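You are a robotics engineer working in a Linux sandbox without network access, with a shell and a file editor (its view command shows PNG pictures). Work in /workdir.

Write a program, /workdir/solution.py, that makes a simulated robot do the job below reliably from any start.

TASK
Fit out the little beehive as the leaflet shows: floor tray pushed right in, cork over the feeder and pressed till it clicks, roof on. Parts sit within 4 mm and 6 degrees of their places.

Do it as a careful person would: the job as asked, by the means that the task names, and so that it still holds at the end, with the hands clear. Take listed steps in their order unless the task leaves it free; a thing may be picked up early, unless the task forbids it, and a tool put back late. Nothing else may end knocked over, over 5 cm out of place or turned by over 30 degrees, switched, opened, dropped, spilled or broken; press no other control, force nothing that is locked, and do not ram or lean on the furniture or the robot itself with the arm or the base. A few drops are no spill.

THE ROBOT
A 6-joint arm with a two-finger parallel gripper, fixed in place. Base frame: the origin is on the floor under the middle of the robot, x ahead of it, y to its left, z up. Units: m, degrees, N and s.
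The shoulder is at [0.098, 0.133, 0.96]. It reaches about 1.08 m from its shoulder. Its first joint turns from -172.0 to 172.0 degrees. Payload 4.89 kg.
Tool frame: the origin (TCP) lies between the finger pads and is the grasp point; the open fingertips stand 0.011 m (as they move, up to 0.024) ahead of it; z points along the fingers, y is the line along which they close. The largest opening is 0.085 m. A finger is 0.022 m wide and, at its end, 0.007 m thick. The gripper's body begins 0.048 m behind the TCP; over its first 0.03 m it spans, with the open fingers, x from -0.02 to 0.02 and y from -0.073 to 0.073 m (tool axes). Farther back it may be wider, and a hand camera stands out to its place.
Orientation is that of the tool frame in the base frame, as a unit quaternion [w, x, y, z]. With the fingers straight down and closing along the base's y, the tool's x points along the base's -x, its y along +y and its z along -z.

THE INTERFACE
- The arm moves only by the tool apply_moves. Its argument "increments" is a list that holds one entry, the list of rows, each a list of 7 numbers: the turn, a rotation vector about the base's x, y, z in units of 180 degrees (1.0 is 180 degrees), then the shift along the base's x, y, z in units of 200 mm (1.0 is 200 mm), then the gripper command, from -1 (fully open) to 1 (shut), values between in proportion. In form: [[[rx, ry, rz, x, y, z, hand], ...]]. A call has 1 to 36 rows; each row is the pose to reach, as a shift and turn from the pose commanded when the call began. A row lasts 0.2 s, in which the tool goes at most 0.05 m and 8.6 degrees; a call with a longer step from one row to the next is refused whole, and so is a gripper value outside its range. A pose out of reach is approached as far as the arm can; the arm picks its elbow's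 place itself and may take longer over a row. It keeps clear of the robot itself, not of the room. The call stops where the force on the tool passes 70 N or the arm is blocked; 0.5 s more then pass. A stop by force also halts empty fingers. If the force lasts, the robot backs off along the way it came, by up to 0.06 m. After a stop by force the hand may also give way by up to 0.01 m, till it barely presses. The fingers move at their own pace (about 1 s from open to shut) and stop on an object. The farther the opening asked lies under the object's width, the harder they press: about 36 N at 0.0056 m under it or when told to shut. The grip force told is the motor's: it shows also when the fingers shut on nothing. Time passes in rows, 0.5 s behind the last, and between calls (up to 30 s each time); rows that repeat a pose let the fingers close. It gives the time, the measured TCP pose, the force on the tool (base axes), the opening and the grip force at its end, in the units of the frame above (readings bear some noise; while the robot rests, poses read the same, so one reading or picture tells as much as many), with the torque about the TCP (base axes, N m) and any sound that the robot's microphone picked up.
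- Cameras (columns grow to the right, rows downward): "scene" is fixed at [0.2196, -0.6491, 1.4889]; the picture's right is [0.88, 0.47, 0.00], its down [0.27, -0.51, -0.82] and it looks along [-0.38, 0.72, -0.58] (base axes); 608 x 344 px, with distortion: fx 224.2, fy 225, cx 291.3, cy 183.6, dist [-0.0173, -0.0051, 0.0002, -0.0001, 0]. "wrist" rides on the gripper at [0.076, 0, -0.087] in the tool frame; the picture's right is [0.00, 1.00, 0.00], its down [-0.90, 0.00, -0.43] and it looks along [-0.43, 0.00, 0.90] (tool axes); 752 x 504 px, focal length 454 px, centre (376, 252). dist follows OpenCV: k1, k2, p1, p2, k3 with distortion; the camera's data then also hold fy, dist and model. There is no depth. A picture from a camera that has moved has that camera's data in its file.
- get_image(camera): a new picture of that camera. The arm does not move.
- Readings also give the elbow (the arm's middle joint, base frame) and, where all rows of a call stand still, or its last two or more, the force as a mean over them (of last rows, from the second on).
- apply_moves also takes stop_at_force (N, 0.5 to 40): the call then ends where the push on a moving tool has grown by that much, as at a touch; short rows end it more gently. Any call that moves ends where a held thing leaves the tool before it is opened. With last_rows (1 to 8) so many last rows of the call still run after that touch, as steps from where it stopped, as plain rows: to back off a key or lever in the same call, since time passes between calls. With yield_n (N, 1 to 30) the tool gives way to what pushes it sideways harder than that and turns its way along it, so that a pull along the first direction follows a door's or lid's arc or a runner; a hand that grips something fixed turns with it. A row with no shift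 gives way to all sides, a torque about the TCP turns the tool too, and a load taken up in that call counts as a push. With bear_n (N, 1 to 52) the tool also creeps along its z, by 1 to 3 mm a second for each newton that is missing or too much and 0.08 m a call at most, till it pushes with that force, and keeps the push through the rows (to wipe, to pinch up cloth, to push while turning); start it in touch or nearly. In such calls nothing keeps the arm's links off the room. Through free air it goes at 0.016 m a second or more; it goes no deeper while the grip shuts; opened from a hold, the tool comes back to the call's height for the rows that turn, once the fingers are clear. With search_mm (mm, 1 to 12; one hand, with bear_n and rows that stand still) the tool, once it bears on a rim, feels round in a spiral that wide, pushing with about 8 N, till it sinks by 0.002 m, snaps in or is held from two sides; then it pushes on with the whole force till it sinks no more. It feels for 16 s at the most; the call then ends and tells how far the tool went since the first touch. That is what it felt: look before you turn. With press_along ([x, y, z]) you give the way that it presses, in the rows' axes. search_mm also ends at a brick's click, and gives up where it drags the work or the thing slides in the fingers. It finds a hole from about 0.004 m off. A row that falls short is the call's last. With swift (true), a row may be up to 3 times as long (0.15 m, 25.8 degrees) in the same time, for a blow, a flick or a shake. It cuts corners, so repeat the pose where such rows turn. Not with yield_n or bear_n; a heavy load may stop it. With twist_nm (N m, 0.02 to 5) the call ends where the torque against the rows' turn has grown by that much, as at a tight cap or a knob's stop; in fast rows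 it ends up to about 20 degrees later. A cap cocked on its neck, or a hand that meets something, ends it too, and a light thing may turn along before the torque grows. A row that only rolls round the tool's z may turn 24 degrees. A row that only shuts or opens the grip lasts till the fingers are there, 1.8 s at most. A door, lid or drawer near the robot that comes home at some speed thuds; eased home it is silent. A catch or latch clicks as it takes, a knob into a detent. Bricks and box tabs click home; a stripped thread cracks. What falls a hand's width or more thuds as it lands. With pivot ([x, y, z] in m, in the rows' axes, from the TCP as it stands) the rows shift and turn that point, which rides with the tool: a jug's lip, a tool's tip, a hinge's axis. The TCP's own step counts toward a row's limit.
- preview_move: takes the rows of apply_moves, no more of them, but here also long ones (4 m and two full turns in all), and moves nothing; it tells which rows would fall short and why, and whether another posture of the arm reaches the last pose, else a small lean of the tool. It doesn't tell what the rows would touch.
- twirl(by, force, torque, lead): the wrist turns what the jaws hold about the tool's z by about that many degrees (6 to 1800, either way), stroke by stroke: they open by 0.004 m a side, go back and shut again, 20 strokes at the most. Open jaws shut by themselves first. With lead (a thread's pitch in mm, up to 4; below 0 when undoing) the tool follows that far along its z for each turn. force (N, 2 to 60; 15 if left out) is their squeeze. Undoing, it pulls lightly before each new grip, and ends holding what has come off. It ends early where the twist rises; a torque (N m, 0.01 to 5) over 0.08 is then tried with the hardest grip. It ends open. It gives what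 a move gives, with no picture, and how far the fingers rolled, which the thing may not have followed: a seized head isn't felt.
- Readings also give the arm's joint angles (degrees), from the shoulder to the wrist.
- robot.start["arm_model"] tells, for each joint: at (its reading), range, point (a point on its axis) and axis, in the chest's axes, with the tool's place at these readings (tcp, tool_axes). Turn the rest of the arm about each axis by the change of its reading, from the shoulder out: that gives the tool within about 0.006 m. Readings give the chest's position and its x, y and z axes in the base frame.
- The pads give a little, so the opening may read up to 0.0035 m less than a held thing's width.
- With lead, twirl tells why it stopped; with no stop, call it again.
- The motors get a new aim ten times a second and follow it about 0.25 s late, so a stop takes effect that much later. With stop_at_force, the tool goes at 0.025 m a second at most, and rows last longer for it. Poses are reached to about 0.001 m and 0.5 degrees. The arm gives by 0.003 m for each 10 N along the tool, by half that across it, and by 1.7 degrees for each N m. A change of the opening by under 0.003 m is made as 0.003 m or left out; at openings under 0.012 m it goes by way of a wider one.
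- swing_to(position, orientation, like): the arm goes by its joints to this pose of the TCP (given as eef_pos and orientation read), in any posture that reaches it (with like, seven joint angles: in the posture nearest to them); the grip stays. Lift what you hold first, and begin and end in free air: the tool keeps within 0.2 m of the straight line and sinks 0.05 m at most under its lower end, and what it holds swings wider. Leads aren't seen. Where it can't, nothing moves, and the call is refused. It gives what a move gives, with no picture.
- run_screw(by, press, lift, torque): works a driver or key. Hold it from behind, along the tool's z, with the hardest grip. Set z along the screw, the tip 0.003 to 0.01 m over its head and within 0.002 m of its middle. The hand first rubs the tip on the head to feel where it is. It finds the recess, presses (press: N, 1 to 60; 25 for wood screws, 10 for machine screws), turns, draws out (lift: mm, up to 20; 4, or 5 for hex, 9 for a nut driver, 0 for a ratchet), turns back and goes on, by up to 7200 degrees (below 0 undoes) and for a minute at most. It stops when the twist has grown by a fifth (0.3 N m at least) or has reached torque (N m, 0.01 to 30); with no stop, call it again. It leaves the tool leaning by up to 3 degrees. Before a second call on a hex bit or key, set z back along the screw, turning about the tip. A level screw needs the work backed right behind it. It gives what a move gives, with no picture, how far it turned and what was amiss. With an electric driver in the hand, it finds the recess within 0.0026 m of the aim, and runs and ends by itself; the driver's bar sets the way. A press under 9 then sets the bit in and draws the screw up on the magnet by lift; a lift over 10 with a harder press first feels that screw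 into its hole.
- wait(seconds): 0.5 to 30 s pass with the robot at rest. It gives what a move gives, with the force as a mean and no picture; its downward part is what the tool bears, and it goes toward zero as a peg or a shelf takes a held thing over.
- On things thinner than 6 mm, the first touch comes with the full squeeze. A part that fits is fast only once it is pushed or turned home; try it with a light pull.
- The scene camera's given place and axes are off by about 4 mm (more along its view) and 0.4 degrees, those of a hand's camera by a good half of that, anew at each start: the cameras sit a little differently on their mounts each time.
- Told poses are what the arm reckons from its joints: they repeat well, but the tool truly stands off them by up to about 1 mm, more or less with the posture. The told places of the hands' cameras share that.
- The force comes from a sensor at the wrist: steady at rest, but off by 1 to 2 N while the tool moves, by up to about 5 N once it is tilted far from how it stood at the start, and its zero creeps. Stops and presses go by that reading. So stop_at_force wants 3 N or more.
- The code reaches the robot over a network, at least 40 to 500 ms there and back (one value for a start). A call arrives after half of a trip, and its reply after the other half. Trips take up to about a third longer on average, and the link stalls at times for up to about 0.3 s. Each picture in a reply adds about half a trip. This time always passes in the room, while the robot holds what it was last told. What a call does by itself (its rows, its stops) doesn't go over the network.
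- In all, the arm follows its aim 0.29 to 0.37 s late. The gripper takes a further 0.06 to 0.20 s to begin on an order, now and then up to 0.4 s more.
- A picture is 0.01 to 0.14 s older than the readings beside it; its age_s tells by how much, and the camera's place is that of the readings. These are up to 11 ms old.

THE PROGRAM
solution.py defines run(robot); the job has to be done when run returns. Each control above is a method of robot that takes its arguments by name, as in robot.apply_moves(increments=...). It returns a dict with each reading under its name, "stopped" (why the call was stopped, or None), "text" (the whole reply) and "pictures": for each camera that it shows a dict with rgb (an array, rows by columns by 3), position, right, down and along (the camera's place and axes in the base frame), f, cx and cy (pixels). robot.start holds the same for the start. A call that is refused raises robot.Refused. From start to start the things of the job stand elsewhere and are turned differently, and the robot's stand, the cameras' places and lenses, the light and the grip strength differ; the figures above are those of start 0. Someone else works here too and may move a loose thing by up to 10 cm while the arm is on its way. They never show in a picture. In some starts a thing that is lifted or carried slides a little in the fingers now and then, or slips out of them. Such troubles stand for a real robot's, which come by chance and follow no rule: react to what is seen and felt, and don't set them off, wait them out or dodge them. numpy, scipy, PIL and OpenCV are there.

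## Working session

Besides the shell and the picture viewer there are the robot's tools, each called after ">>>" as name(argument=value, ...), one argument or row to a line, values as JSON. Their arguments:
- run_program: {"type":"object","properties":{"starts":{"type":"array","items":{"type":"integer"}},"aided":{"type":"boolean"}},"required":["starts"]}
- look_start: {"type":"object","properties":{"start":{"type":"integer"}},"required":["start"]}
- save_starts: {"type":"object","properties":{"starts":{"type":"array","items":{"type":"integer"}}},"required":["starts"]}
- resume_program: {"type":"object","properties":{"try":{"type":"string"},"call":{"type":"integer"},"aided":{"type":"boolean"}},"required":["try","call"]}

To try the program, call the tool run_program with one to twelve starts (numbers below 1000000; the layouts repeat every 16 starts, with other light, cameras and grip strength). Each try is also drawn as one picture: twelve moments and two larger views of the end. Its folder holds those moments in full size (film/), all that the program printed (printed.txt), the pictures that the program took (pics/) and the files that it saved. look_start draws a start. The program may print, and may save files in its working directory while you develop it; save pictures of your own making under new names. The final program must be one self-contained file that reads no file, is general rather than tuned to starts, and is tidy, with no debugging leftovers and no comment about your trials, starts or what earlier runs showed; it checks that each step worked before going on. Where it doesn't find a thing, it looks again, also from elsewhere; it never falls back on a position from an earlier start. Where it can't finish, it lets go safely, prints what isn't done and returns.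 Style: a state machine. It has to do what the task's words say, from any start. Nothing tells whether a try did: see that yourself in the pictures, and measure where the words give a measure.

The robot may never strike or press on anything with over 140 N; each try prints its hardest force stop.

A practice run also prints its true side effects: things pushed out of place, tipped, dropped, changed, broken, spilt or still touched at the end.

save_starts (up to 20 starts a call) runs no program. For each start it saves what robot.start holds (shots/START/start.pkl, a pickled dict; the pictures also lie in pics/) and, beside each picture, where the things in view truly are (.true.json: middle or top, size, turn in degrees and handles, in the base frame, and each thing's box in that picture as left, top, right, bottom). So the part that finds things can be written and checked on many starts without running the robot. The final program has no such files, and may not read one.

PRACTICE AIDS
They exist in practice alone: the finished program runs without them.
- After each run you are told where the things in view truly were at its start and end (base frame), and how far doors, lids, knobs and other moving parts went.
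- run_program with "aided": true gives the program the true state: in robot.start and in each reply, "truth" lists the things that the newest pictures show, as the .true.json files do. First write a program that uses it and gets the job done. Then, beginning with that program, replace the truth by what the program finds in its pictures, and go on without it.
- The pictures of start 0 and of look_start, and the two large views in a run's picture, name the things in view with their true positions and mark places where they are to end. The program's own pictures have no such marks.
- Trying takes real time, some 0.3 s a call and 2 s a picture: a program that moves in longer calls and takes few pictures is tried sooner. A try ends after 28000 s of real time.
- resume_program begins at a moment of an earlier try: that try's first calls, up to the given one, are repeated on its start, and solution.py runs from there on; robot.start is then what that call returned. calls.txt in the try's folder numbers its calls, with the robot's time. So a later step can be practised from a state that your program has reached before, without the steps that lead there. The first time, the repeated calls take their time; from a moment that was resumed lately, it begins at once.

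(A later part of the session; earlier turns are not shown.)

```bash
cd /workdir; cat dev/p7_scene.py
```

```text
# ---------------------------------------------------------------- the table and what stands on it

class TableMap:
    """The table's outline and the heights of whatever stands on it besides the things of the job."""

    CELL, CORNER, SIZE = 0.01, np.array([-0.3, -0.8]), (180, 220)
    LEVELS = (0.03, 0.06, 0.1, 0.16, 0.3)

    def __init__(self, views, hue, bodies):
        cells = np.stack(np.meshgrid(*map(np.arange, self.SIZE), indexing="ij"), -1) * self.CELL + self.CORNER
        clear = np.zeros((1 + len(self.LEVELS), *self.SIZE), bool)
        other, shown = np.zeros((2, *self.SIZE), bool)
        for view in views:
            green = cv2.medianBlur(np.uint8(likeness(view, "table", hue) > 0.4), 5) > 0
            hidden = covered(view, bodies)
            for i, level in enumerate((0,) + self.LEVELS):
                row, col, seen = view.pixels(np.insert(cells, 2, TABLE + level, axis=2))
                clear[i] |= seen & green[row, col]
                if i == 0:
                    other |= seen & ~hidden[row, col]
                    shown |= seen
        bare = cv2.morphologyEx(np.uint8(clear[0]), cv2.MORPH_OPEN, np.ones((5, 5), np.uint8))
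        top, taken = np.zeros((2, *self.SIZE), np.uint8)
        cv2.fillConvexPoly(top, cv2.convexHull(cv2.findNonZero(bare)), 1)
        for shape, T in bodies:
            cv2.fillConvexPoly(taken, cv2.convexHull(np.int32(self.cell(move(T, shape.corners)))[::-1].T.copy()), 1)
        self.inside = cv2.distanceTransform(top, cv2.DIST_L2, 5) * self.CELL
        strange = (self.inside > 0.025) & ~clear[0] & (other | ~shown) & ~cv2.dilate(taken, np.ones((3, 3), np.uint8)).astype(bool)
        strange = cv2.morphologyEx(np.uint8(strange), cv2.MORPH_OPEN, np.ones((3, 3), np.uint8)) > 0
        self.away = [cv2.distanceTransform(np.uint8(~strange | c), cv2.DIST_L2, 5) * self.CELL - self.CELL
                     for c in np.logical_or.accumulate(clear[:-1])]

    def cell(self, points):
        index = np.clip(np.round((points[..., :2] - self.CORNER) / self.CELL), 0, np.array(self.SIZE) - 1).astype(int)
        return index[..., 0], index[..., 1]

    def depth(self, points):
        """How far the points are from the unknown things."""
        at = self.cell(points)
        return np.min([np.maximum(away[at], points[..., 2] - TABLE - level) for away, level in zip(self.away, self.LEVELS)], 0)

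    def margin(self, points):
        """How far the points lie within the table's edge."""
        return self.inside[self.cell(points)]


class Scene:
    """Where the things are, and how much room they leave."""

    def __init__(self, kinematics):
        self.kinematics, self.things = kinematics, kit()
        self.hue = self.table = None
        racked = [(f"frame {i + 1}", x) for i, x in enumerate(RACK_SLOTS)] + [("excluder", RACK_SHEET)]
        for name, x in racked:
            self.things[name].holder, self.things[name].seat = self.things["rack"], at_mm(x, 0, 8)

    def contents(self, holder):
        return [thing for thing in self.things.values() if thing.holder is holder]

    def bodies(self, *but):
        return [thing.body for thing in self.things.values() if thing.pose is not None and thing not in but]

    def place(self, thing, T):
        """Notes a thing's pose; what sits in it goes along."""
        thing.pose, thing.lost = T, False
        for part in self.contents(thing):
            part.pose = T @ part.seat

    def cells(self, step, near=None, within=0.0):
        """Places on the table, all over it or near a point."""
        cells = np.array(list(itertools.product(np.arange(-0.2, 1.4, step), np.arange(-0.7, 1.3, step))))
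        reach = np.linalg.norm(cells - self.kinematics.shoulder[:2], axis=1)
        keep = (reach > 0.25) & (reach < 1.25)
        return cells[keep if near is None else keep & (np.linalg.norm(cells - near[:2], axis=1) < within)]

    def looks(self, thing):
        """The shape and the blot by which a thing is known; the rack is known by what stands in it."""
        if thing.name != "rack":
            return thing.shape, thing.blot
        parts = [[Solid(move(t.seat, s.corners) / MM, s.drawn) for s in t.shape.solids] for t in self.contents(thing)]
        bars = [solids[0] for t, solids in zip(self.contents(thing), parts) if t.shape is FRAME]
        return Shape("wood", sum(parts, RACK.solids), 7), Blot("wood", bars or outline_of(*RACK.solids), 10)

    def seek(self, thing, views, near=None, within=0.2):
        """The thing's pose as these pictures show it, or None."""
        (shape, blot), others = self.looks(thing), self.bodies(thing, *self.contents(thing))
        screens = [(s, at) for s, at in others if s.radius > 0.06]
        shades = [(v, np.where(covered(v, screens), np.nan, likeness(v, blot.colour, self.hue))) for v in views]
        cells = self.cells(1.2 * blot.blur, near, within)
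        guesses = [g for rest in thing.rests for g in blot.guesses(shades, rest, cells)]
        guesses = sorted(guesses, key=lambda g: -g[0])[:12]
        sigmas = (30, 30, 30, 15, 15, 15) if len(thing.rests) > 1 else (50, 50, 1, 0.5, 0.5, 30)
        best, found = 1.0, None
        for contrast, T in guesses:
            if contrast > 0.55 * guesses[0][0]:
                T = fit(views, shape, T, sigmas, others, (8, 6, 4, 3, 3, 2, 2, 1.5))
                merit = 1.5 * edge_match(views, shape, T, others)[0] + blot.contrast(shades, T[None], 4 * MM)[0]
                if merit > best and not any(s.depth(move(inv(at) @ T, shape.middle[None]))[0] < 0 for s, at in others):
                    best, found = merit, T
        return found

    def seek_anyhow(self, thing, views, near, guesses):
        """The thing's pose as these pictures show it, however it lies and on whatever; or None."""
        shape, others, random = thing.shape, self.bodies(thing, *self.contents(thing)), np.random.default_rng(len(views))
        clues, size = [Clues(v, shape, others, self.table, self.hue) for v in views], shape.radius
        skin, centre = shape.skin[0], shift(*thing.centre)

        def worth(poses, maps, count):
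            gaps = self.gaps(skin[:count // 5] @ poses[:, :3, :3].transpose(0, 2, 1) + poses[:, None, :3, 3], others, strange=False)
            support = sum(c.support(m, shape, poses, count) for c, m in zip(clues, maps)) / min(len(views), 4)
            return support - 2 * np.clip(-gaps / 0.01 - 0.3, 0, 1).mean(1) - np.clip(gaps.min(1) / 0.2 - 0.05, 0, 1)

        def fitted(T, keep):
            T = fit(views, shape, T, (6, 6, 6, 8, 8, 8), others, (10, 8, 6, 4, 3, 3, 2, 2, 1.5), centre)
            T, match, count = search(views, shape, T, (3, 3, 3, 3, 3, 3), others, centre, keep)
            afloat = self.gaps(move(T, np.vstack([skin, shape.points])), others, strange=False).min()
            return match * count / (count + 40) + worth(T[None], maps, 800)[0] / 2 - np.clip(afloat / 0.03 - 0.08, 0, 0.2), T, match, count, afloat

        cells = self.cells(size / 4, near, 0.25)
        cells = cells[self.table.margin(cells) > 0]
        spots = np.vstack([np.insert(cells, 2, TABLE + h, axis=1) for h in np.arange(0.01, 0.26, size / 4)])
        votes = sum(np.sqrt(np.maximum(c.read(c.blurred(size / 4).max(0)[None] + 0.2, spots, 0), 0)) for c in clues)
        starts, maps = [], [c.blurred(size / 10) for c in clues]
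        for _ in range(8):
            spot = spots[votes.argmax()]
            votes[np.linalg.norm(spots - spot, axis=1) < 0.7 * size] = 0
            poses = shift(*spot) @ jitters(random, 2500, size / 3, None) @ inv(centre)
            starts += list(poses[np.argsort(-worth(poses, maps, 100))[:10]])
        poses = np.array(starts)
        for keep, scale in zip(np.geomspace(80, 12, 14), np.geomspace(0.3, 0.025, 14)):
            tries = poses[:, None] @ centre @ jitters(random, 60, size * scale / 2, scale) @ inv(centre)
            maps = [c.blurred(size * scale / 3) for c in clues]
            scores = worth(tries.reshape(-1, 4, 4), maps, 250).reshape(len(poses), -1)
            poses = np.array(thing.distinct(tries[np.arange(len(poses)), scores.argmax(1)][np.argsort(-scores.max(1))])[:int(keep)])
        found = sorted((fitted(T, 0) for T in (*poses, *guesses) if T is not None), key=lambda f: -f[0])
        found += [fitted(T, 4) for T in thing.distinct(f[1] @ flip for f in found[:2] for flip in thing.flips)]
        found.sort(key=lambda f: -f[0])
        note("anyhow", thing, *found[0])
        self.found = found
        return found[0][1] if found[0][0] > 0.5 else None

    def gaps(self, points, bodies, table=True, radii=0.0, strange=True):
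        """How far the points, or spheres round them, are from these bodies, the unknown things and the table."""
        flat, radii = points.reshape(-1, 3), np.broadcast_to(radii, points.shape[:-1]).ravel()
        gap = np.minimum(flat[:, 2] - TABLE + (not table), self.table.depth(flat) if strange else 1.0)
        for shape, T in bodies:
            near = np.flatnonzero(np.sum((flat - move(T, shape.middle)) ** 2, 1) < (shape.radius + np.minimum(gap, 0.2)) ** 2)
            local = move(inv(T), flat[near])
            depth = np.maximum(shape.low - local, local - shape.high).max(1)
            close = np.flatnonzero(depth < np.minimum(gap[near], radii[near] + 0.03))
            for part in np.array_split(close, 1 + len(close) // 3000):
                depth[part] = shape.depth(local[part])
            gap[near] = np.minimum(gap[near], depth)
        return (gap - radii).reshape(points.shape[:-1])

    def fallen(self, thing, T):
        """Where a thing comes to stand if it sinks straight down from the pose T."""
        falls = np.arange(0, 0.5, 0.004)
        gaps = self.gaps(move(T, thing.shape.cage) - falls[:, None, None] * Z, self.bodies(thing)).min(1)
        return shift(z=-falls[np.argmax(gaps < 0.001)]) @ T

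    def free_cells(self, step, bodies, radius):
        """Points of the table within easy reach that have so much room round them, and their room."""
        cells = self.cells(step, self.kinematics.shoulder, 0.85)
        points = np.c_[cells, np.full(len(cells), TABLE + 0.003)]
        room = np.minimum(self.gaps(points, bodies, table=False), self.table.margin(points) - 0.02)
        return points[room > radius], room[room > radius]

    def is_free(self, shape, T, bodies):
        """Whether a thing at T would stand well on the table and clear of these bodies."""
        foot = move(T, shape.cage) * (1, 1, 0) + (0, 0, TABLE + 0.003)
        return self.table.margin(foot).min() > 0.03 and self.gaps(np.vstack([foot, foot + 0.03 * Z]), bodies, table=False).min() > 0.015

    def clearances(self, poses, opening, bodies, load=None):
        """For each tool pose, the room of the fingers, the rest of the arm, and a load (shape, pose in hand)."""
        hand, arm = hand_spheres(opening), self.kinematics.spheres(np.nan_to_num(self.kinematics.joints(poses)))
        carried = np.zeros((0, 3)) if load is None else move(load[1], load[0].cage)
        points = np.vstack([hand[:, :3], carried]) @ poses[:, :3, :3].transpose(0, 2, 1) + poses[:, None, :3, 3]
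        radii = np.r_[arm[0, :, 3], hand[:, 3], np.zeros(len(carried))]
        gap = self.gaps(np.concatenate([arm[..., :3], points], 1), bodies, radii=radii)
        parts = np.split(gap, np.cumsum([arm.shape[1], FINGER_SPHERES, len(hand) - FINGER_SPHERES]), axis=1)
        links, fingers, palm, rest = (part.min(1, initial=1.0) for part in parts)
        return np.stack([fingers, np.minimum(palm, links), rest], 1)

    def room(self, poses, opening, bodies, load=None):
        """The least of these clearances along a way; below zero if the arm can't follow it at ease."""
        poses = np.asarray(poses).reshape(-1, 4, 4)
        return self.clearances(poses, opening, bodies, load).min(0) if self.kinematics.reaches(poses) else np.full(3, -1.0)

    def drawn_in(self, poses, at_ease):
        """The poses, each drawn toward the robot as far as it takes to be within reach; as they are if that doesn't help."""
        drawn, out = np.array(poses), np.arange(len(poses))
        inward = (self.kinematics.shoulder - drawn[:, :3, 3]) * (1, 1, 0)
        inward /= np.linalg.norm(inward, axis=1, keepdims=True)
        for _ in range(30):
            out = out[np.isnan(self.kinematics.joints(drawn[out], at_ease)[:, 0])]
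            drawn[out, :3, 3] += 0.01 * inward[out]
        drawn[out] = np.array(poses)[out]
        return drawn

    def raised(self, T, level):
        """The pose raised to a level, as straight as the arm's reach allows."""
        return self.drawn_in(self.drawn_in([shift(z=max(level - T[2, 3], 0)) @ T], True), False)[0]

    def tracks(self, start, end, count):
        """Ways from start to end, without regard to their height: the arm's own arc, and ones that bend away from it."""
        ends, random = self.kinematics.joints([start, end]), np.random.default_rng(0)
        s = np.linspace(0, 1, 10 + int(max(np.abs(ends[1] - ends[0]) * (0.5, 0.45, 0.3, 0.2, 0.2, 0.12))))[:, None]
        even, tracks = ends[0] + s * (ends[1] - ends[0]), []
        for wide in np.linspace(0, 0.25, count):
            early = random.uniform(0, 0.6) * (wide > 0)
            turning = ends[0] + np.clip((s - early) / (0.4 if wide else 1), 0, 1) * (ends[1] - ends[0])
            track = self.kinematics.links(np.c_[even[:, 0], turning[:, 1:]])[-1]
            track[:, :3, 3] = self.kinematics.links(even)[-1][:, :3, 3]
            track[:, :2, 3] += 3 * s * (1 - s) * np.c_[1 - s, s] @ random.normal(size=(2, 2)) * wide
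            tracks.append(track)
        return np.array(tracks)

    def route(self, start, end, opening, bodies, load, margin, count):
        """A way of tool poses that keeps a margin from all things, or None; a load stays low and over the table."""
        if np.isnan(self.kinematics.joints([start, end])).any():
            return None
        ends = np.array([start, end])
        there = np.minimum(self.clearances(ends, opening, bodies, load), margin) - MM

        def free(poses, share):
            away = np.linalg.norm((poses[:, None] - ends)[..., :3, :] * (0.05, 0.05, 0.05, 1), axis=(2, 3))
            wanted = np.minimum((there + 0.3 * share * away[..., None]).min(1), share * margin)
            return (self.clearances(poses, opening, bodies, load) >= wanted).all(1)

        tracks = self.tracks(start, end, count)
        run = np.cumsum(np.linalg.norm(np.diff(tracks, axis=1, prepend=tracks[:, :1])[..., :2, :] * (0.05, 0.05, 0.05, 1), axis=(2, 3)), 1)
        poses = tracks.reshape(-1, 4, 4)
        poses[:, 2, 3] = min(ends[:, 2, 3])
        blocked = np.flatnonzero(~free(poses, 1))
        poses[blocked, 2, 3] += 0.32
        for step in (0.16, 0.08, 0.04, 0.02, 0.01)[:5 * bool(len(blocked))]:
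            poses[blocked, 2, 3] -= step * free(shift(z=-step) @ poses[blocked], 1)
        needed = np.c_[np.full(count, start[2, 3]), tracks[..., 2, 3], np.full(count, end[2, 3])]
        needed[:, 1:-1] = np.max([needed[:, 1:-1], np.c_[needed[:, 1], needed[:, 1:-2]], np.c_[needed[:, 2:-1], needed[:, -2]]], 0)
        spans = np.abs(run[..., None] - np.pad(run, ((0, 0), (1, 1)), "edge")[:, None])
        tracks[..., 2, 3] = (needed[:, None] - (0.3 if load is None else 2.5) * spans).max(2)
        tracks = self.drawn_in(tracks.reshape(-1, 4, 4), False).reshape(tracks.shape)
        ways = np.concatenate([np.tile(start, (count, 1, 1, 1)), tracks, np.tile(end, (count, 1, 1, 1))], 1)
        steps = np.linalg.norm(np.diff(ways, axis=1)[..., :3, :] * (0.07, 0.07, 0.07, 1), axis=(2, 3))
        for way in ways[np.argsort(np.sum(steps * (0.5 + self.hazard(ways[:, 1:], load)), 1))]:
            if self.kinematics.reaches(way, at_ease=False):
                way = np.array([T for a, b in zip(way, way[1:]) for T in straight(a, b)[1:]])
                if free(way, 0.5).all():
                    return way
        return None

    def hazard(self, poses, load):
        """How bad it would be to lose the load at these tool poses: the worse, the higher and the nearer to the table's edge."""
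        if load is None:
            return 0.0
        T = poses @ load[1]
        height = np.maximum((T[..., 2, :3] @ load[0].cage.T).min(-1) + T[..., 2, 3] - TABLE, 0)
        return height / 0.1 + 6 * np.exp(-self.table.margin((T @ np.r_[load[0].middle, 1])[..., :3]) / (0.02 + 0.4 * height))
```

```bash
cd /workdir; cat dev/p8_skills.py
```

```text
# ---------------------------------------------------------------- looking, taking and setting down

class Trouble(Exception):
    """Something didn't go as it should; the step may be tried again."""


STANDOFF, SPAN = 0.09, 0.04
SNUG = np.array([0.5, 5, 2]) * MM
FIRM = (0.3, 0.3, 0.3, 0.2, 0.2, 0.2)
SURVEY = ([(b, 1.0, 0.58, 55) for b in (-14, 12, 38, 64)] + [(b, 0.6, 0.5, 74) for b in (72, 46, 20, -6)]
          + [(b, 0.42, 0.42, 86) for b in (15, 55)])
SECOND_SURVEY = [(b, 0.85, 0.48, 72) for b in (-28, -3, 22, 47, 72)] + [(b, 0.48, 0.45, 85) for b in (60, 25, -10)]


class Hand:
    """The robot's skills: it looks at things, takes them, carries them and lets them go."""

    def __init__(self, robot):
        self.arm = Arm(robot)
        self.scene = Scene(self.arm.kinematics)
        self.view = None
        self.held = self.hold = self.taken = self.grasp = self.origin = None

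    @property
    def load(self):
        return None if self.held is None else (self.held.shape, self.hold)

    def in_sight(self, tool, *but):
        """The bodies that may hide others, with the one in the hand at this pose of the tool."""
        carried = [] if self.held in (None, *but) else [(self.held.shape, tool @ self.hold)]
        return self.scene.bodies(self.held, *but) + carried

    # moving

    def go(self, way, **options):
        """Follows a way that should be free."""
        stopped = self.arm.follow(way, **options)
        self.check_hold()
        if stopped:
            raise Trouble(f"the arm was stopped: {stopped}")

    def feel(self, target, speed, force=4.0):
        """Goes slowly toward a pose; tells whether something was in the way."""
        stopped = self.arm.follow([target], speed=speed, spin=10, stop_at_force=force)
        self.check_hold()
        return bool(stopped)

    def check_hold(self):
        if self.held is not None and self.arm.opening < max(0.6 * self.grasp.width - MM, 0.8 * MM):
            thing, self.held = self.held, None
            thing.pose, thing.lost = self.scene.fallen(thing, self.arm.tool @ self.hold), True
            raise Trouble(f"the {thing.name} slipped out of the fingers")

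    def travel(self, target):
        """Goes to a pose by a way round the things, with as much room to spare as there is."""
        bodies = self.scene.bodies(self.held)
        tries = ((0.05, 6), (0.025, 50), (0.01, 50)) if self.held is None else ((0.02, 50), (0.01, 100))
        for margin, count in tries:
            way = self.scene.route(self.arm.aim, target, self.arm.opening, bodies, self.load, margin, count)
            if way is not None:
                return self.go(way, speed=0.2 if self.held is None else 0.14)
        raise Trouble("there is no free way")

    def lift(self, height):
        self.go([self.scene.raised(self.arm.aim, self.arm.aim[2, 3] + height)], speed=0.05)

    # looking

    def look(self):
        self.view = self.arm.picture()
        return self.view

    def sweep(self, stations):
        """Pictures from high above the table, toward points given by their bearing and range from the robot."""
        kinematics, views = self.arm.kinematics, []
        for bearing, reach, distance, pitch in stations:
            target = viewing(move(planar(*kinematics.shoulder[:2], bearing), (reach, 0, 0)), distance, bearing, pitch)
            if self.scene.table is None:
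                self.go(kinematics.links(np.linspace(*kinematics.joints([self.arm.aim, target]), 30))[-1])
            else:
                self.travel(target)
            self.arm.open_to(WIDEST)
            views.append(self.look())
        return views

    def views_of(self, thing, distance, count=1):
        """Pictures from where much of the thing shows, the later ones from other sides."""
        bodies, options, views = self.scene.bodies(), [], []
        now = self.arm.kinematics.joints(self.arm.aim)[0]
        for heading, pitch, extra in itertools.product(range(0, 360, 30), (85, 65, 50, 38), (0, 0.08)):
            T = viewing(thing.middle, distance + extra, heading, pitch)
            if self.scene.room([T], WIDEST, bodies).min() > 0.025:
                shown = 0 if thing.lost else len(self.view.seen_from(T).visible(*thing.body, self.in_sight(T, thing)))
                effort = np.abs(self.arm.kinematics.joints(T)[0] - now).max() / 700 + 2 * extra + abs(pitch - 65) / 150
                options.append(((shown + 1) * (1 - effort), T))
        while options and len(views) < count:
            T = max(options, key=lambda o: o[0])[1]
            options = [o for o in options if apart(o[1], T)[1] > 70]
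            self.travel(T)
            self.arm.open_to(WIDEST)
            views.append(self.look())
        return views

    def refit(self, thing, views, start=None, sigmas=None):
        """Follows the thing's pose in new pictures; tells whether it is still about where it was."""
        T = thing.pose if start is None else start
        if sigmas is None and abs(T[2, 3] - TABLE) < 2.5 * MM and tilt_of(T) < 2:
            T, sigmas = levelled(T), (8, 8, 0.3, 0.03, 0.03, 5)
        elif sigmas is None and thing.holder is not None:
            T, sigmas = planar(*T[:2, 3], yaw_of(T), T[2, 3]), (4, 5, 1, 0.1, 0.7, 2)
        others = self.in_sight(self.arm.tool, thing)
        T, match, count = search(views, thing.shape, T, sigmas or (5, 5, 5, 3, 3, 3), others, UPRIGHT if sigmas else shift(*thing.centre))
        note("refit", thing, T, match, count)
        if match < 0.36 + 0.22 * np.exp(-count / 300) or count < 20:
            return False
        self.scene.place(thing, T)
        return True

    def spot(self, thing, views, near):
        """Tries to make out a thing in these pictures: in its holder, where it has been or was bound, or elsewhere."""
        if thing.holder is not None:
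            if (self.refit(thing.holder, views) or self.spot(thing.holder, views, near)) and self.refit(thing, views):
                return True
            thing.holder = None
        for other in self.scene.things.values():
            if other is not thing and other.pose is not None and other.holder is None and not other.lost:
                if sum(view.pixels(other.middle)[2] for view in views) > 1:
                    self.refit(other, views)
        guesses = [self.scene.seek(thing, views, near)] if self.scene.looks(thing)[1] is not None else []
        T = self.scene.seek_anyhow(thing, views, near, guesses + thing.haunts) if thing.grasps else guesses[0]
        if T is not None:
            self.scene.place(thing, T)
        return T is not None

    def find(self, thing):
        """Looks for a thing that isn't where it was: round its last place, then all over the table; then from close by."""
        near, thing.lost = thing.middle, True
        views = self.views_of(thing, 0.38, 4)
        if not (self.spot(thing, views, near)
                or any(self.spot(thing, self.sweep(stations), None) for stations in (SURVEY, SECOND_SURVEY))):
            raise Trouble(f"the {thing.name} isn't to be seen")
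        thing.haunts = [thing.pose]
        if not self.spot(thing, views + self.views_of(thing, 0.17 + thing.shape.radius, 3), thing.middle):
            thing.lost = True
            raise Trouble(f"the {thing.name} can't be made out")
        note("found", thing, thing.pose)

    def verify(self, thing, views):
        """Makes sure of a thing's pose; tells whether these pictures were enough."""
        if self.refit(thing, views):
            return True
        self.find(thing)
        return False

    def check_load(self):
        """Measures in a new picture how the thing sits in the fingers; far from the planned grasp, that is a new grasp."""
        thing, view = self.held, self.look()
        pivot = inv(self.hold) @ shift(z=0.015)
        best = fit([view], thing.shape, view.tool @ self.taken, FIRM, (), (4, 3, 3, 2, 2, 1.5), pivot)
        score, count = edge_match([view], thing.shape, best)
        note("hold", thing, best, score, count, inv(pivot) @ inv(self.taken) @ inv(view.tool) @ best @ pivot)
        for scale, start in ((1, self.hold), (1, inv(self.grasp.pose)), (2.5, self.hold), (2.5, None), (5, self.hold), (1, None)):
            T, match, count = search([view], thing.shape, best if start is None else view.tool @ start, scale * thing.play, (), pivot)
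            if match > score + 0.05 and count > 20:
                note("slid", thing, match, count, inv(pivot) @ inv(self.taken) @ inv(view.tool) @ T @ pivot)
                best, score, self.taken = T, match, inv(view.tool) @ T
            if score > 0.7:
                break
        self.hold = inv(view.tool) @ best
        if np.any(np.greater(apart(inv(self.hold), self.grasp.pose), (7 * MM, 9))):
            self.grasp = self.grasp.held_at(inv(self.hold))

    # taking and setting down

    def way_in(self, T, grasp, bodies):
        """How the open hand can come to this grasp of a thing at T: from what offset, with what room; or None."""
        at = T @ grasp.entry
        if (self.arm.kinematics.reaches([at]) and (self.scene.room([at], grasp.opening, bodies) > SNUG).all()
                and self.scene.room([at], grasp.width + 2 * MM, bodies[:-1])[0] > 0):
            along = -at[:3, 2]
            over = self.scene.raised(at, at[2, 3] + 0.07)[:3, 3] - at[:3, 3]
            for back in (STANDOFF * along, (STANDOFF * along + over) / 2, over):
                room = self.scene.room(straight(shift(*back) @ at, at), grasp.opening, bodies)
                if (room > SNUG).all() and abs(back @ at[:3, 1]) < 0.03:
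                    return back, room
        return None

    def choose(self, thing, T, grasps, usable=bool):
        """The best grasp that the thing allows at the pose T and for which usable is true, and the offset to come from."""
        bodies = self.scene.bodies(thing, *self.scene.contents(thing)) + [(thing.shape, T)]
        joints = self.arm.kinematics.joints([self.arm.aim] + [T @ g.entry for g in grasps])
        costs = [g.cost for g in grasps] + np.maximum(1 - joints[1:, 2] / 30, 0) / 2 + np.abs(joints[1:] - np.nan_to_num(joints[0])).max(1) / 900
        best, choice = np.inf, None
        for i in np.argsort(costs):
            if costs[i] < best and (way := self.way_in(T, grasps[i], bodies)) is not None:
                cost = costs[i] + max(0.0, 1 - way[1][1] / 0.02) / 2
                if cost < best and usable(grasps[i]):
                    best, choice = cost, (grasps[i], way[0])
        return choice

    def pick(self, thing, grasps, usable):
        """Lifts the thing with a grasp for which usable is true; tells False if there is none."""
        if thing.lost:
            self.find(thing)
        for _ in range(5):
            choice, before = self.choose(thing, thing.pose, grasps, usable), thing.pose
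            if choice is None:
                return False
            grasp, back = choice
            note("grasp", thing, grasp.pose, grasp.cost, back)
            self.travel(shift(*back) @ thing.pose @ grasp.entry)
            self.arm.open_to(grasp.opening)
            if self.verify(thing, [self.look()]) and np.all(np.less(apart(before @ grasp.pose, thing.pose @ grasp.pose), (6 * MM, 6))):
                self.close_on(thing, grasp, back)
                self.draw_out()
                return True
        raise Trouble(f"the {thing.name} doesn't stay where it is seen")

    def close_on(self, thing, grasp, back):
        at = thing.pose @ grasp.entry
        near = shift(*(0.032 * unit(back))) @ at
        self.go([near], speed=0.1)
        self.arm.settle(near, [(0, 0, 0.03)], 0.7 * MM, (1, 1, 1))
        _, match, count = search([self.look()], *thing.body, (1.5,) * 6, self.scene.bodies(thing), keep=0)
        note("near", match, count)
        if (match > 0.4 or count < 20) and (not self.feel(at, 0.02, 6) or apart(self.arm.tool, at)[0] < 2.5 * MM):
            self.arm.open_to(0.0)
            note("grip", thing, self.arm.opening, self.arm.reply["gripper_force"], self.arm.force)
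            if max(grasp.width - 4.5 * MM, 0.8 * MM) < self.arm.opening < grasp.width + 5 * MM:
                self.held, self.grasp, self.hold = thing, grasp, inv(self.arm.tool) @ thing.pose
                self.taken = self.hold
                self.origin, thing.holder, thing.haunts = thing.pose, None, [thing.pose]
                return
            self.arm.open_to(grasp.opening)
        thing.lost = True
        self.go([shift(*back) @ at], speed=0.1)
        raise Trouble(f"the fingers missed the {thing.name}")

    def draw_out(self):
        """Lifts what is held until it is clear of all else, by the way that grazes least, and looks at the hold."""
        start, bodies, options = self.arm.aim, self.scene.bodies(self.held, *self.scene.contents(self.held)), []
        lengths = np.arange(0, 0.2, 0.005)[:, None]
        slants = [unit((x, y, z)) for z in (2, 0.7) for x, y in circle(0, 0, 1, 8)]
        for direction, upright in itertools.product([Z, -start[:3, 2], *slants], (0.025, 0)):
            offsets = np.minimum(lengths, upright) * Z + np.maximum(lengths - upright, 0) * direction
            way = np.array([shift(*offset) @ start for offset in offsets])
            room = self.scene.clearances(way, self.arm.opening, bodies, self.load)
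            end = np.argmax((room[:, 2] > 0.015) & (offsets[:, 2] > 0.024) | (lengths[:, 0] == lengths.max()))
            if self.arm.kinematics.reaches(way[:end + 1], at_ease=False):
                grazing = np.maximum(np.minimum(room[0], 0) - room[:end + 1], 0).sum()
                options.append((lengths[end, 0] + 10 * grazing + 0.02 * (upright == 0), way[:end + 1]))
        way = min(options, key=lambda o: o[0], default=(0, [self.scene.raised(start, start[2, 3] + 0.03)]))[1]
        note("draw out", inv(shift(*start[:3, 3])) @ shift(*way[-1][:3, 3]))
        self.go(way, speed=0.025, stop_at_force=25)
        self.check_load()

    def release(self, opening):
        """Lets go, and draws the fingers back."""
        thing, self.held = self.held, None
        self.scene.place(thing, self.arm.tool @ self.hold)
        self.arm.open_to(opening)
        self.go([self.arm.aim @ shift(z=-0.03), self.scene.raised(self.arm.aim @ shift(z=-STANDOFF), 0)], speed=0.08)
        thing.haunts = [thing.pose]

    def can_leave(self, thing, grasp, T):
        """Whether the thing, held so, can be set down at the pose T."""
        at = T @ grasp.pose
        way = [shift(z=0.03) @ at, shift(z=1.5 * MM) @ at, at @ shift(z=-0.04), at @ shift(z=-STANDOFF)]
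        bodies = self.scene.bodies(thing, *self.scene.contents(thing))
        return bool((self.scene.room(way, grasp.opening, bodies) > SNUG + (0, 6 * MM, 0)).all())

    def set_down(self, T, height=0.012):
        """Brings what is held down on the table at the pose T."""
        self.travel(shift(z=height) @ T @ inv(self.hold))
        self.feel(shift(z=-4 * MM) @ T @ inv(self.hold), 0.008)

    def put_back(self):
        """Returns what is held to where it was taken from."""
        self.set_down(self.origin, 0.03)
        self.release(self.grasp.opening)

    def free_spots(self, thing, goal):
        """Poses on the table for a thing on its way to a goal, the roomiest and handiest first."""
        points, room = self.scene.free_cells(0.03, self.scene.bodies(thing), 0.055)
        reach, to_thing, to_goal = (np.linalg.norm((points - p)[:, :2], axis=1)
                                    for p in (self.arm.kinematics.shoulder, thing.middle, goal))
        cost = 0.5 * np.abs(reach - 0.62) + 0.3 * (to_thing + to_goal) - 4 * np.minimum(room, thing.shape.radius + 0.04)
        chosen = []
        for point in points[np.argsort(cost)]:
            if all(np.linalg.norm(point - c) > 0.07 for c in chosen):
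                chosen.append(point)
        return [planar(*point[:2], yaw) for point in chosen[:16] for yaw in range(0, 360, 30)]

    def landings(self, thing, wanted):
        """For each lay of the thing, a function that tells for a grasp where to let go and where the thing will rest.

        It is to rest where one of the wanted grasps can be had, or one for the lay to follow.
        """
        spots, others = self.free_spots(thing, self.scene.things["hive"].middle), self.scene.bodies(thing)

        @functools.cache
        def serving(lay):
            return list(itertools.islice((g for g in sorted(lay.grasps, key=lambda g: g.cost) if landing(lay, g)), 60))

        @functools.cache
        def suits(lay, i):
            T = spots[i] @ lay.rest
            return self.scene.is_free(thing.shape, T, others) and self.choose(thing, T, wanted if lay.then is None else serving(lay.then))

        @functools.cache
        def landing(lay, grasp):
            for T in (T @ alike for T in lay.releases for alike in thing.turns):
                if grasp.clears_table(T):
                    within = ~np.isnan(self.arm.kinematics.joints(np.array(spots) @ T @ grasp.pose, True)[:, 0])
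                    for i in np.flatnonzero(within):
                        if self.can_leave(thing, grasp, spots[i] @ T) and suits(lay, i):
                            return spots[i] @ T, spots[i] @ lay.rest
            return None

        return [(lay, functools.partial(landing, lay)) for lay in thing.lays]

    def lay_anew(self, thing, wanted):
        """Lays the thing down so that one of the wanted grasps can be had, or else in a way that is a step toward that."""
        landings = self.landings(thing, wanted)
        if self.held is None and not any(self.pick(thing, lay.grasps, landing) for lay, landing in landings):
            return self.drag(thing, lambda T: self.choose(thing, T, wanted) or any(self.choose(thing, T, lay.grasps, f) for lay, f in landings))
        T, after = next(filter(None, (landing(self.grasp) for _, landing in landings)), (None, None))
        if T is None:
            raise Trouble(f"the {thing.name} can't be laid down as it is held")
        note("lay", thing, T, after)
        self.set_down(T)
        self.release(min(self.grasp.opening + 15 * MM, WIDEST))
        thing.pose, thing.haunts = after, [after]
        self.verify(thing, self.views_of(thing, 0.2 + thing.shape.radius, 2))

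    def drag(self, thing, handy):
        """Presses two fingertips on a thing that lies about flat, and slides it to a pose for which handy is true."""
        T, middle, bodies = thing.pose, thing.middle, self.scene.bodies(thing)
        axis = np.abs(T[2, :3]).argmax()
        normal = T[:3, axis] * np.sign(T[2, axis])
        top = middle + normal * (thing.shape.high - thing.shape.middle)[axis]
        flat = shift(z=TABLE) @ resting(thing.shape, shift(*middle) @ twist(np.r_[0, 0, 0, np.cross(normal, Z)]) @ shift(*-middle) @ T)
        presses = [shift(*top) @ shift(z=11 * MM * np.sin(np.radians(abs(lean)))) @ pointing(heading, lean) @ shift(z=-tip_ahead(SPAN))
                   for lean in (0, 15, -15, 30, -30, 45) for heading in range(0, 360, 20)]
        presses = [P for P in presses if normal[2] > 0.75 and abs(P[:3, 1] @ normal) < 0.12
                   and (self.scene.room(straight(shift(z=0.06) @ P, P), SPAN, bodies) > SNUG).all()]
        moves = itertools.product((0.04, 0.07, 0.11, 0.16, 0.23), circle(0, 0, 1, 16), (0, 30, -30, 60, -60, 100, -100))
        for length, direction, angle in sorted(moves, key=lambda m: m[0] + abs(m[2]) / 900):
            steps = np.array([shift(*(middle[:2] + t * length * direction)) @ turn(Z, t ** 2 * angle) @ shift(*-middle[:2])
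                              for t in np.linspace(0, 1, int(length / 0.008) + 4)])
            gaps = self.scene.gaps(np.array([move(M @ T, thing.shape.cage) for M in steps]), bodies, table=False).min(1)
            if presses and gaps.min() > min(gaps[0], 0) - 2 * MM and self.scene.is_free(thing.shape, steps[-1] @ flat, bodies):
                P = next((P for P in presses if (self.scene.room(steps @ P, SPAN, bodies) > SNUG).all()), None)
                if P is not None and handy(steps[-1] @ flat):
                    break
        else:
            raise Trouble(f"the {thing.name} can't be taken")
        note("drag", thing, length, direction, angle, P)
        self.travel(shift(z=0.06) @ P)
        self.arm.open_to(SPAN)
        self.go([shift(z=0.008) @ P], speed=0.05)
        self.feel(shift(z=-0.012) @ P, 0.008, 3)
        self.arm.follow(steps @ self.arm.aim, speed=0.008 if normal[2] < 0.99 else 0.02, spin=12, bear_n=5, press_along=[0, 0, -1])
        note("dragged", self.arm.force, self.arm.tool)
        self.arm.aim = self.arm.tool
        self.lift(0.06)
        thing.pose = steps[-1] @ flat
        thing.haunts = [thing.pose]
        self.verify(thing, self.views_of(thing, 0.2 + thing.shape.radius, 2))

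    def take(self, thing, usable):
        """Gets the thing into the hand with a grasp for which usable is true, laying it anew first as often as it takes."""
        for _ in range(6):
            if (self.held is thing or self.pick(thing, thing.grasps, usable)) and usable(self.grasp):
                return
            self.lay_anew(thing, list(itertools.islice(filter(usable, sorted(thing.grasps, key=lambda g: g.cost)), 30)))
        raise Trouble(f"the {thing.name} doesn't come to lie so that it can be taken")
```

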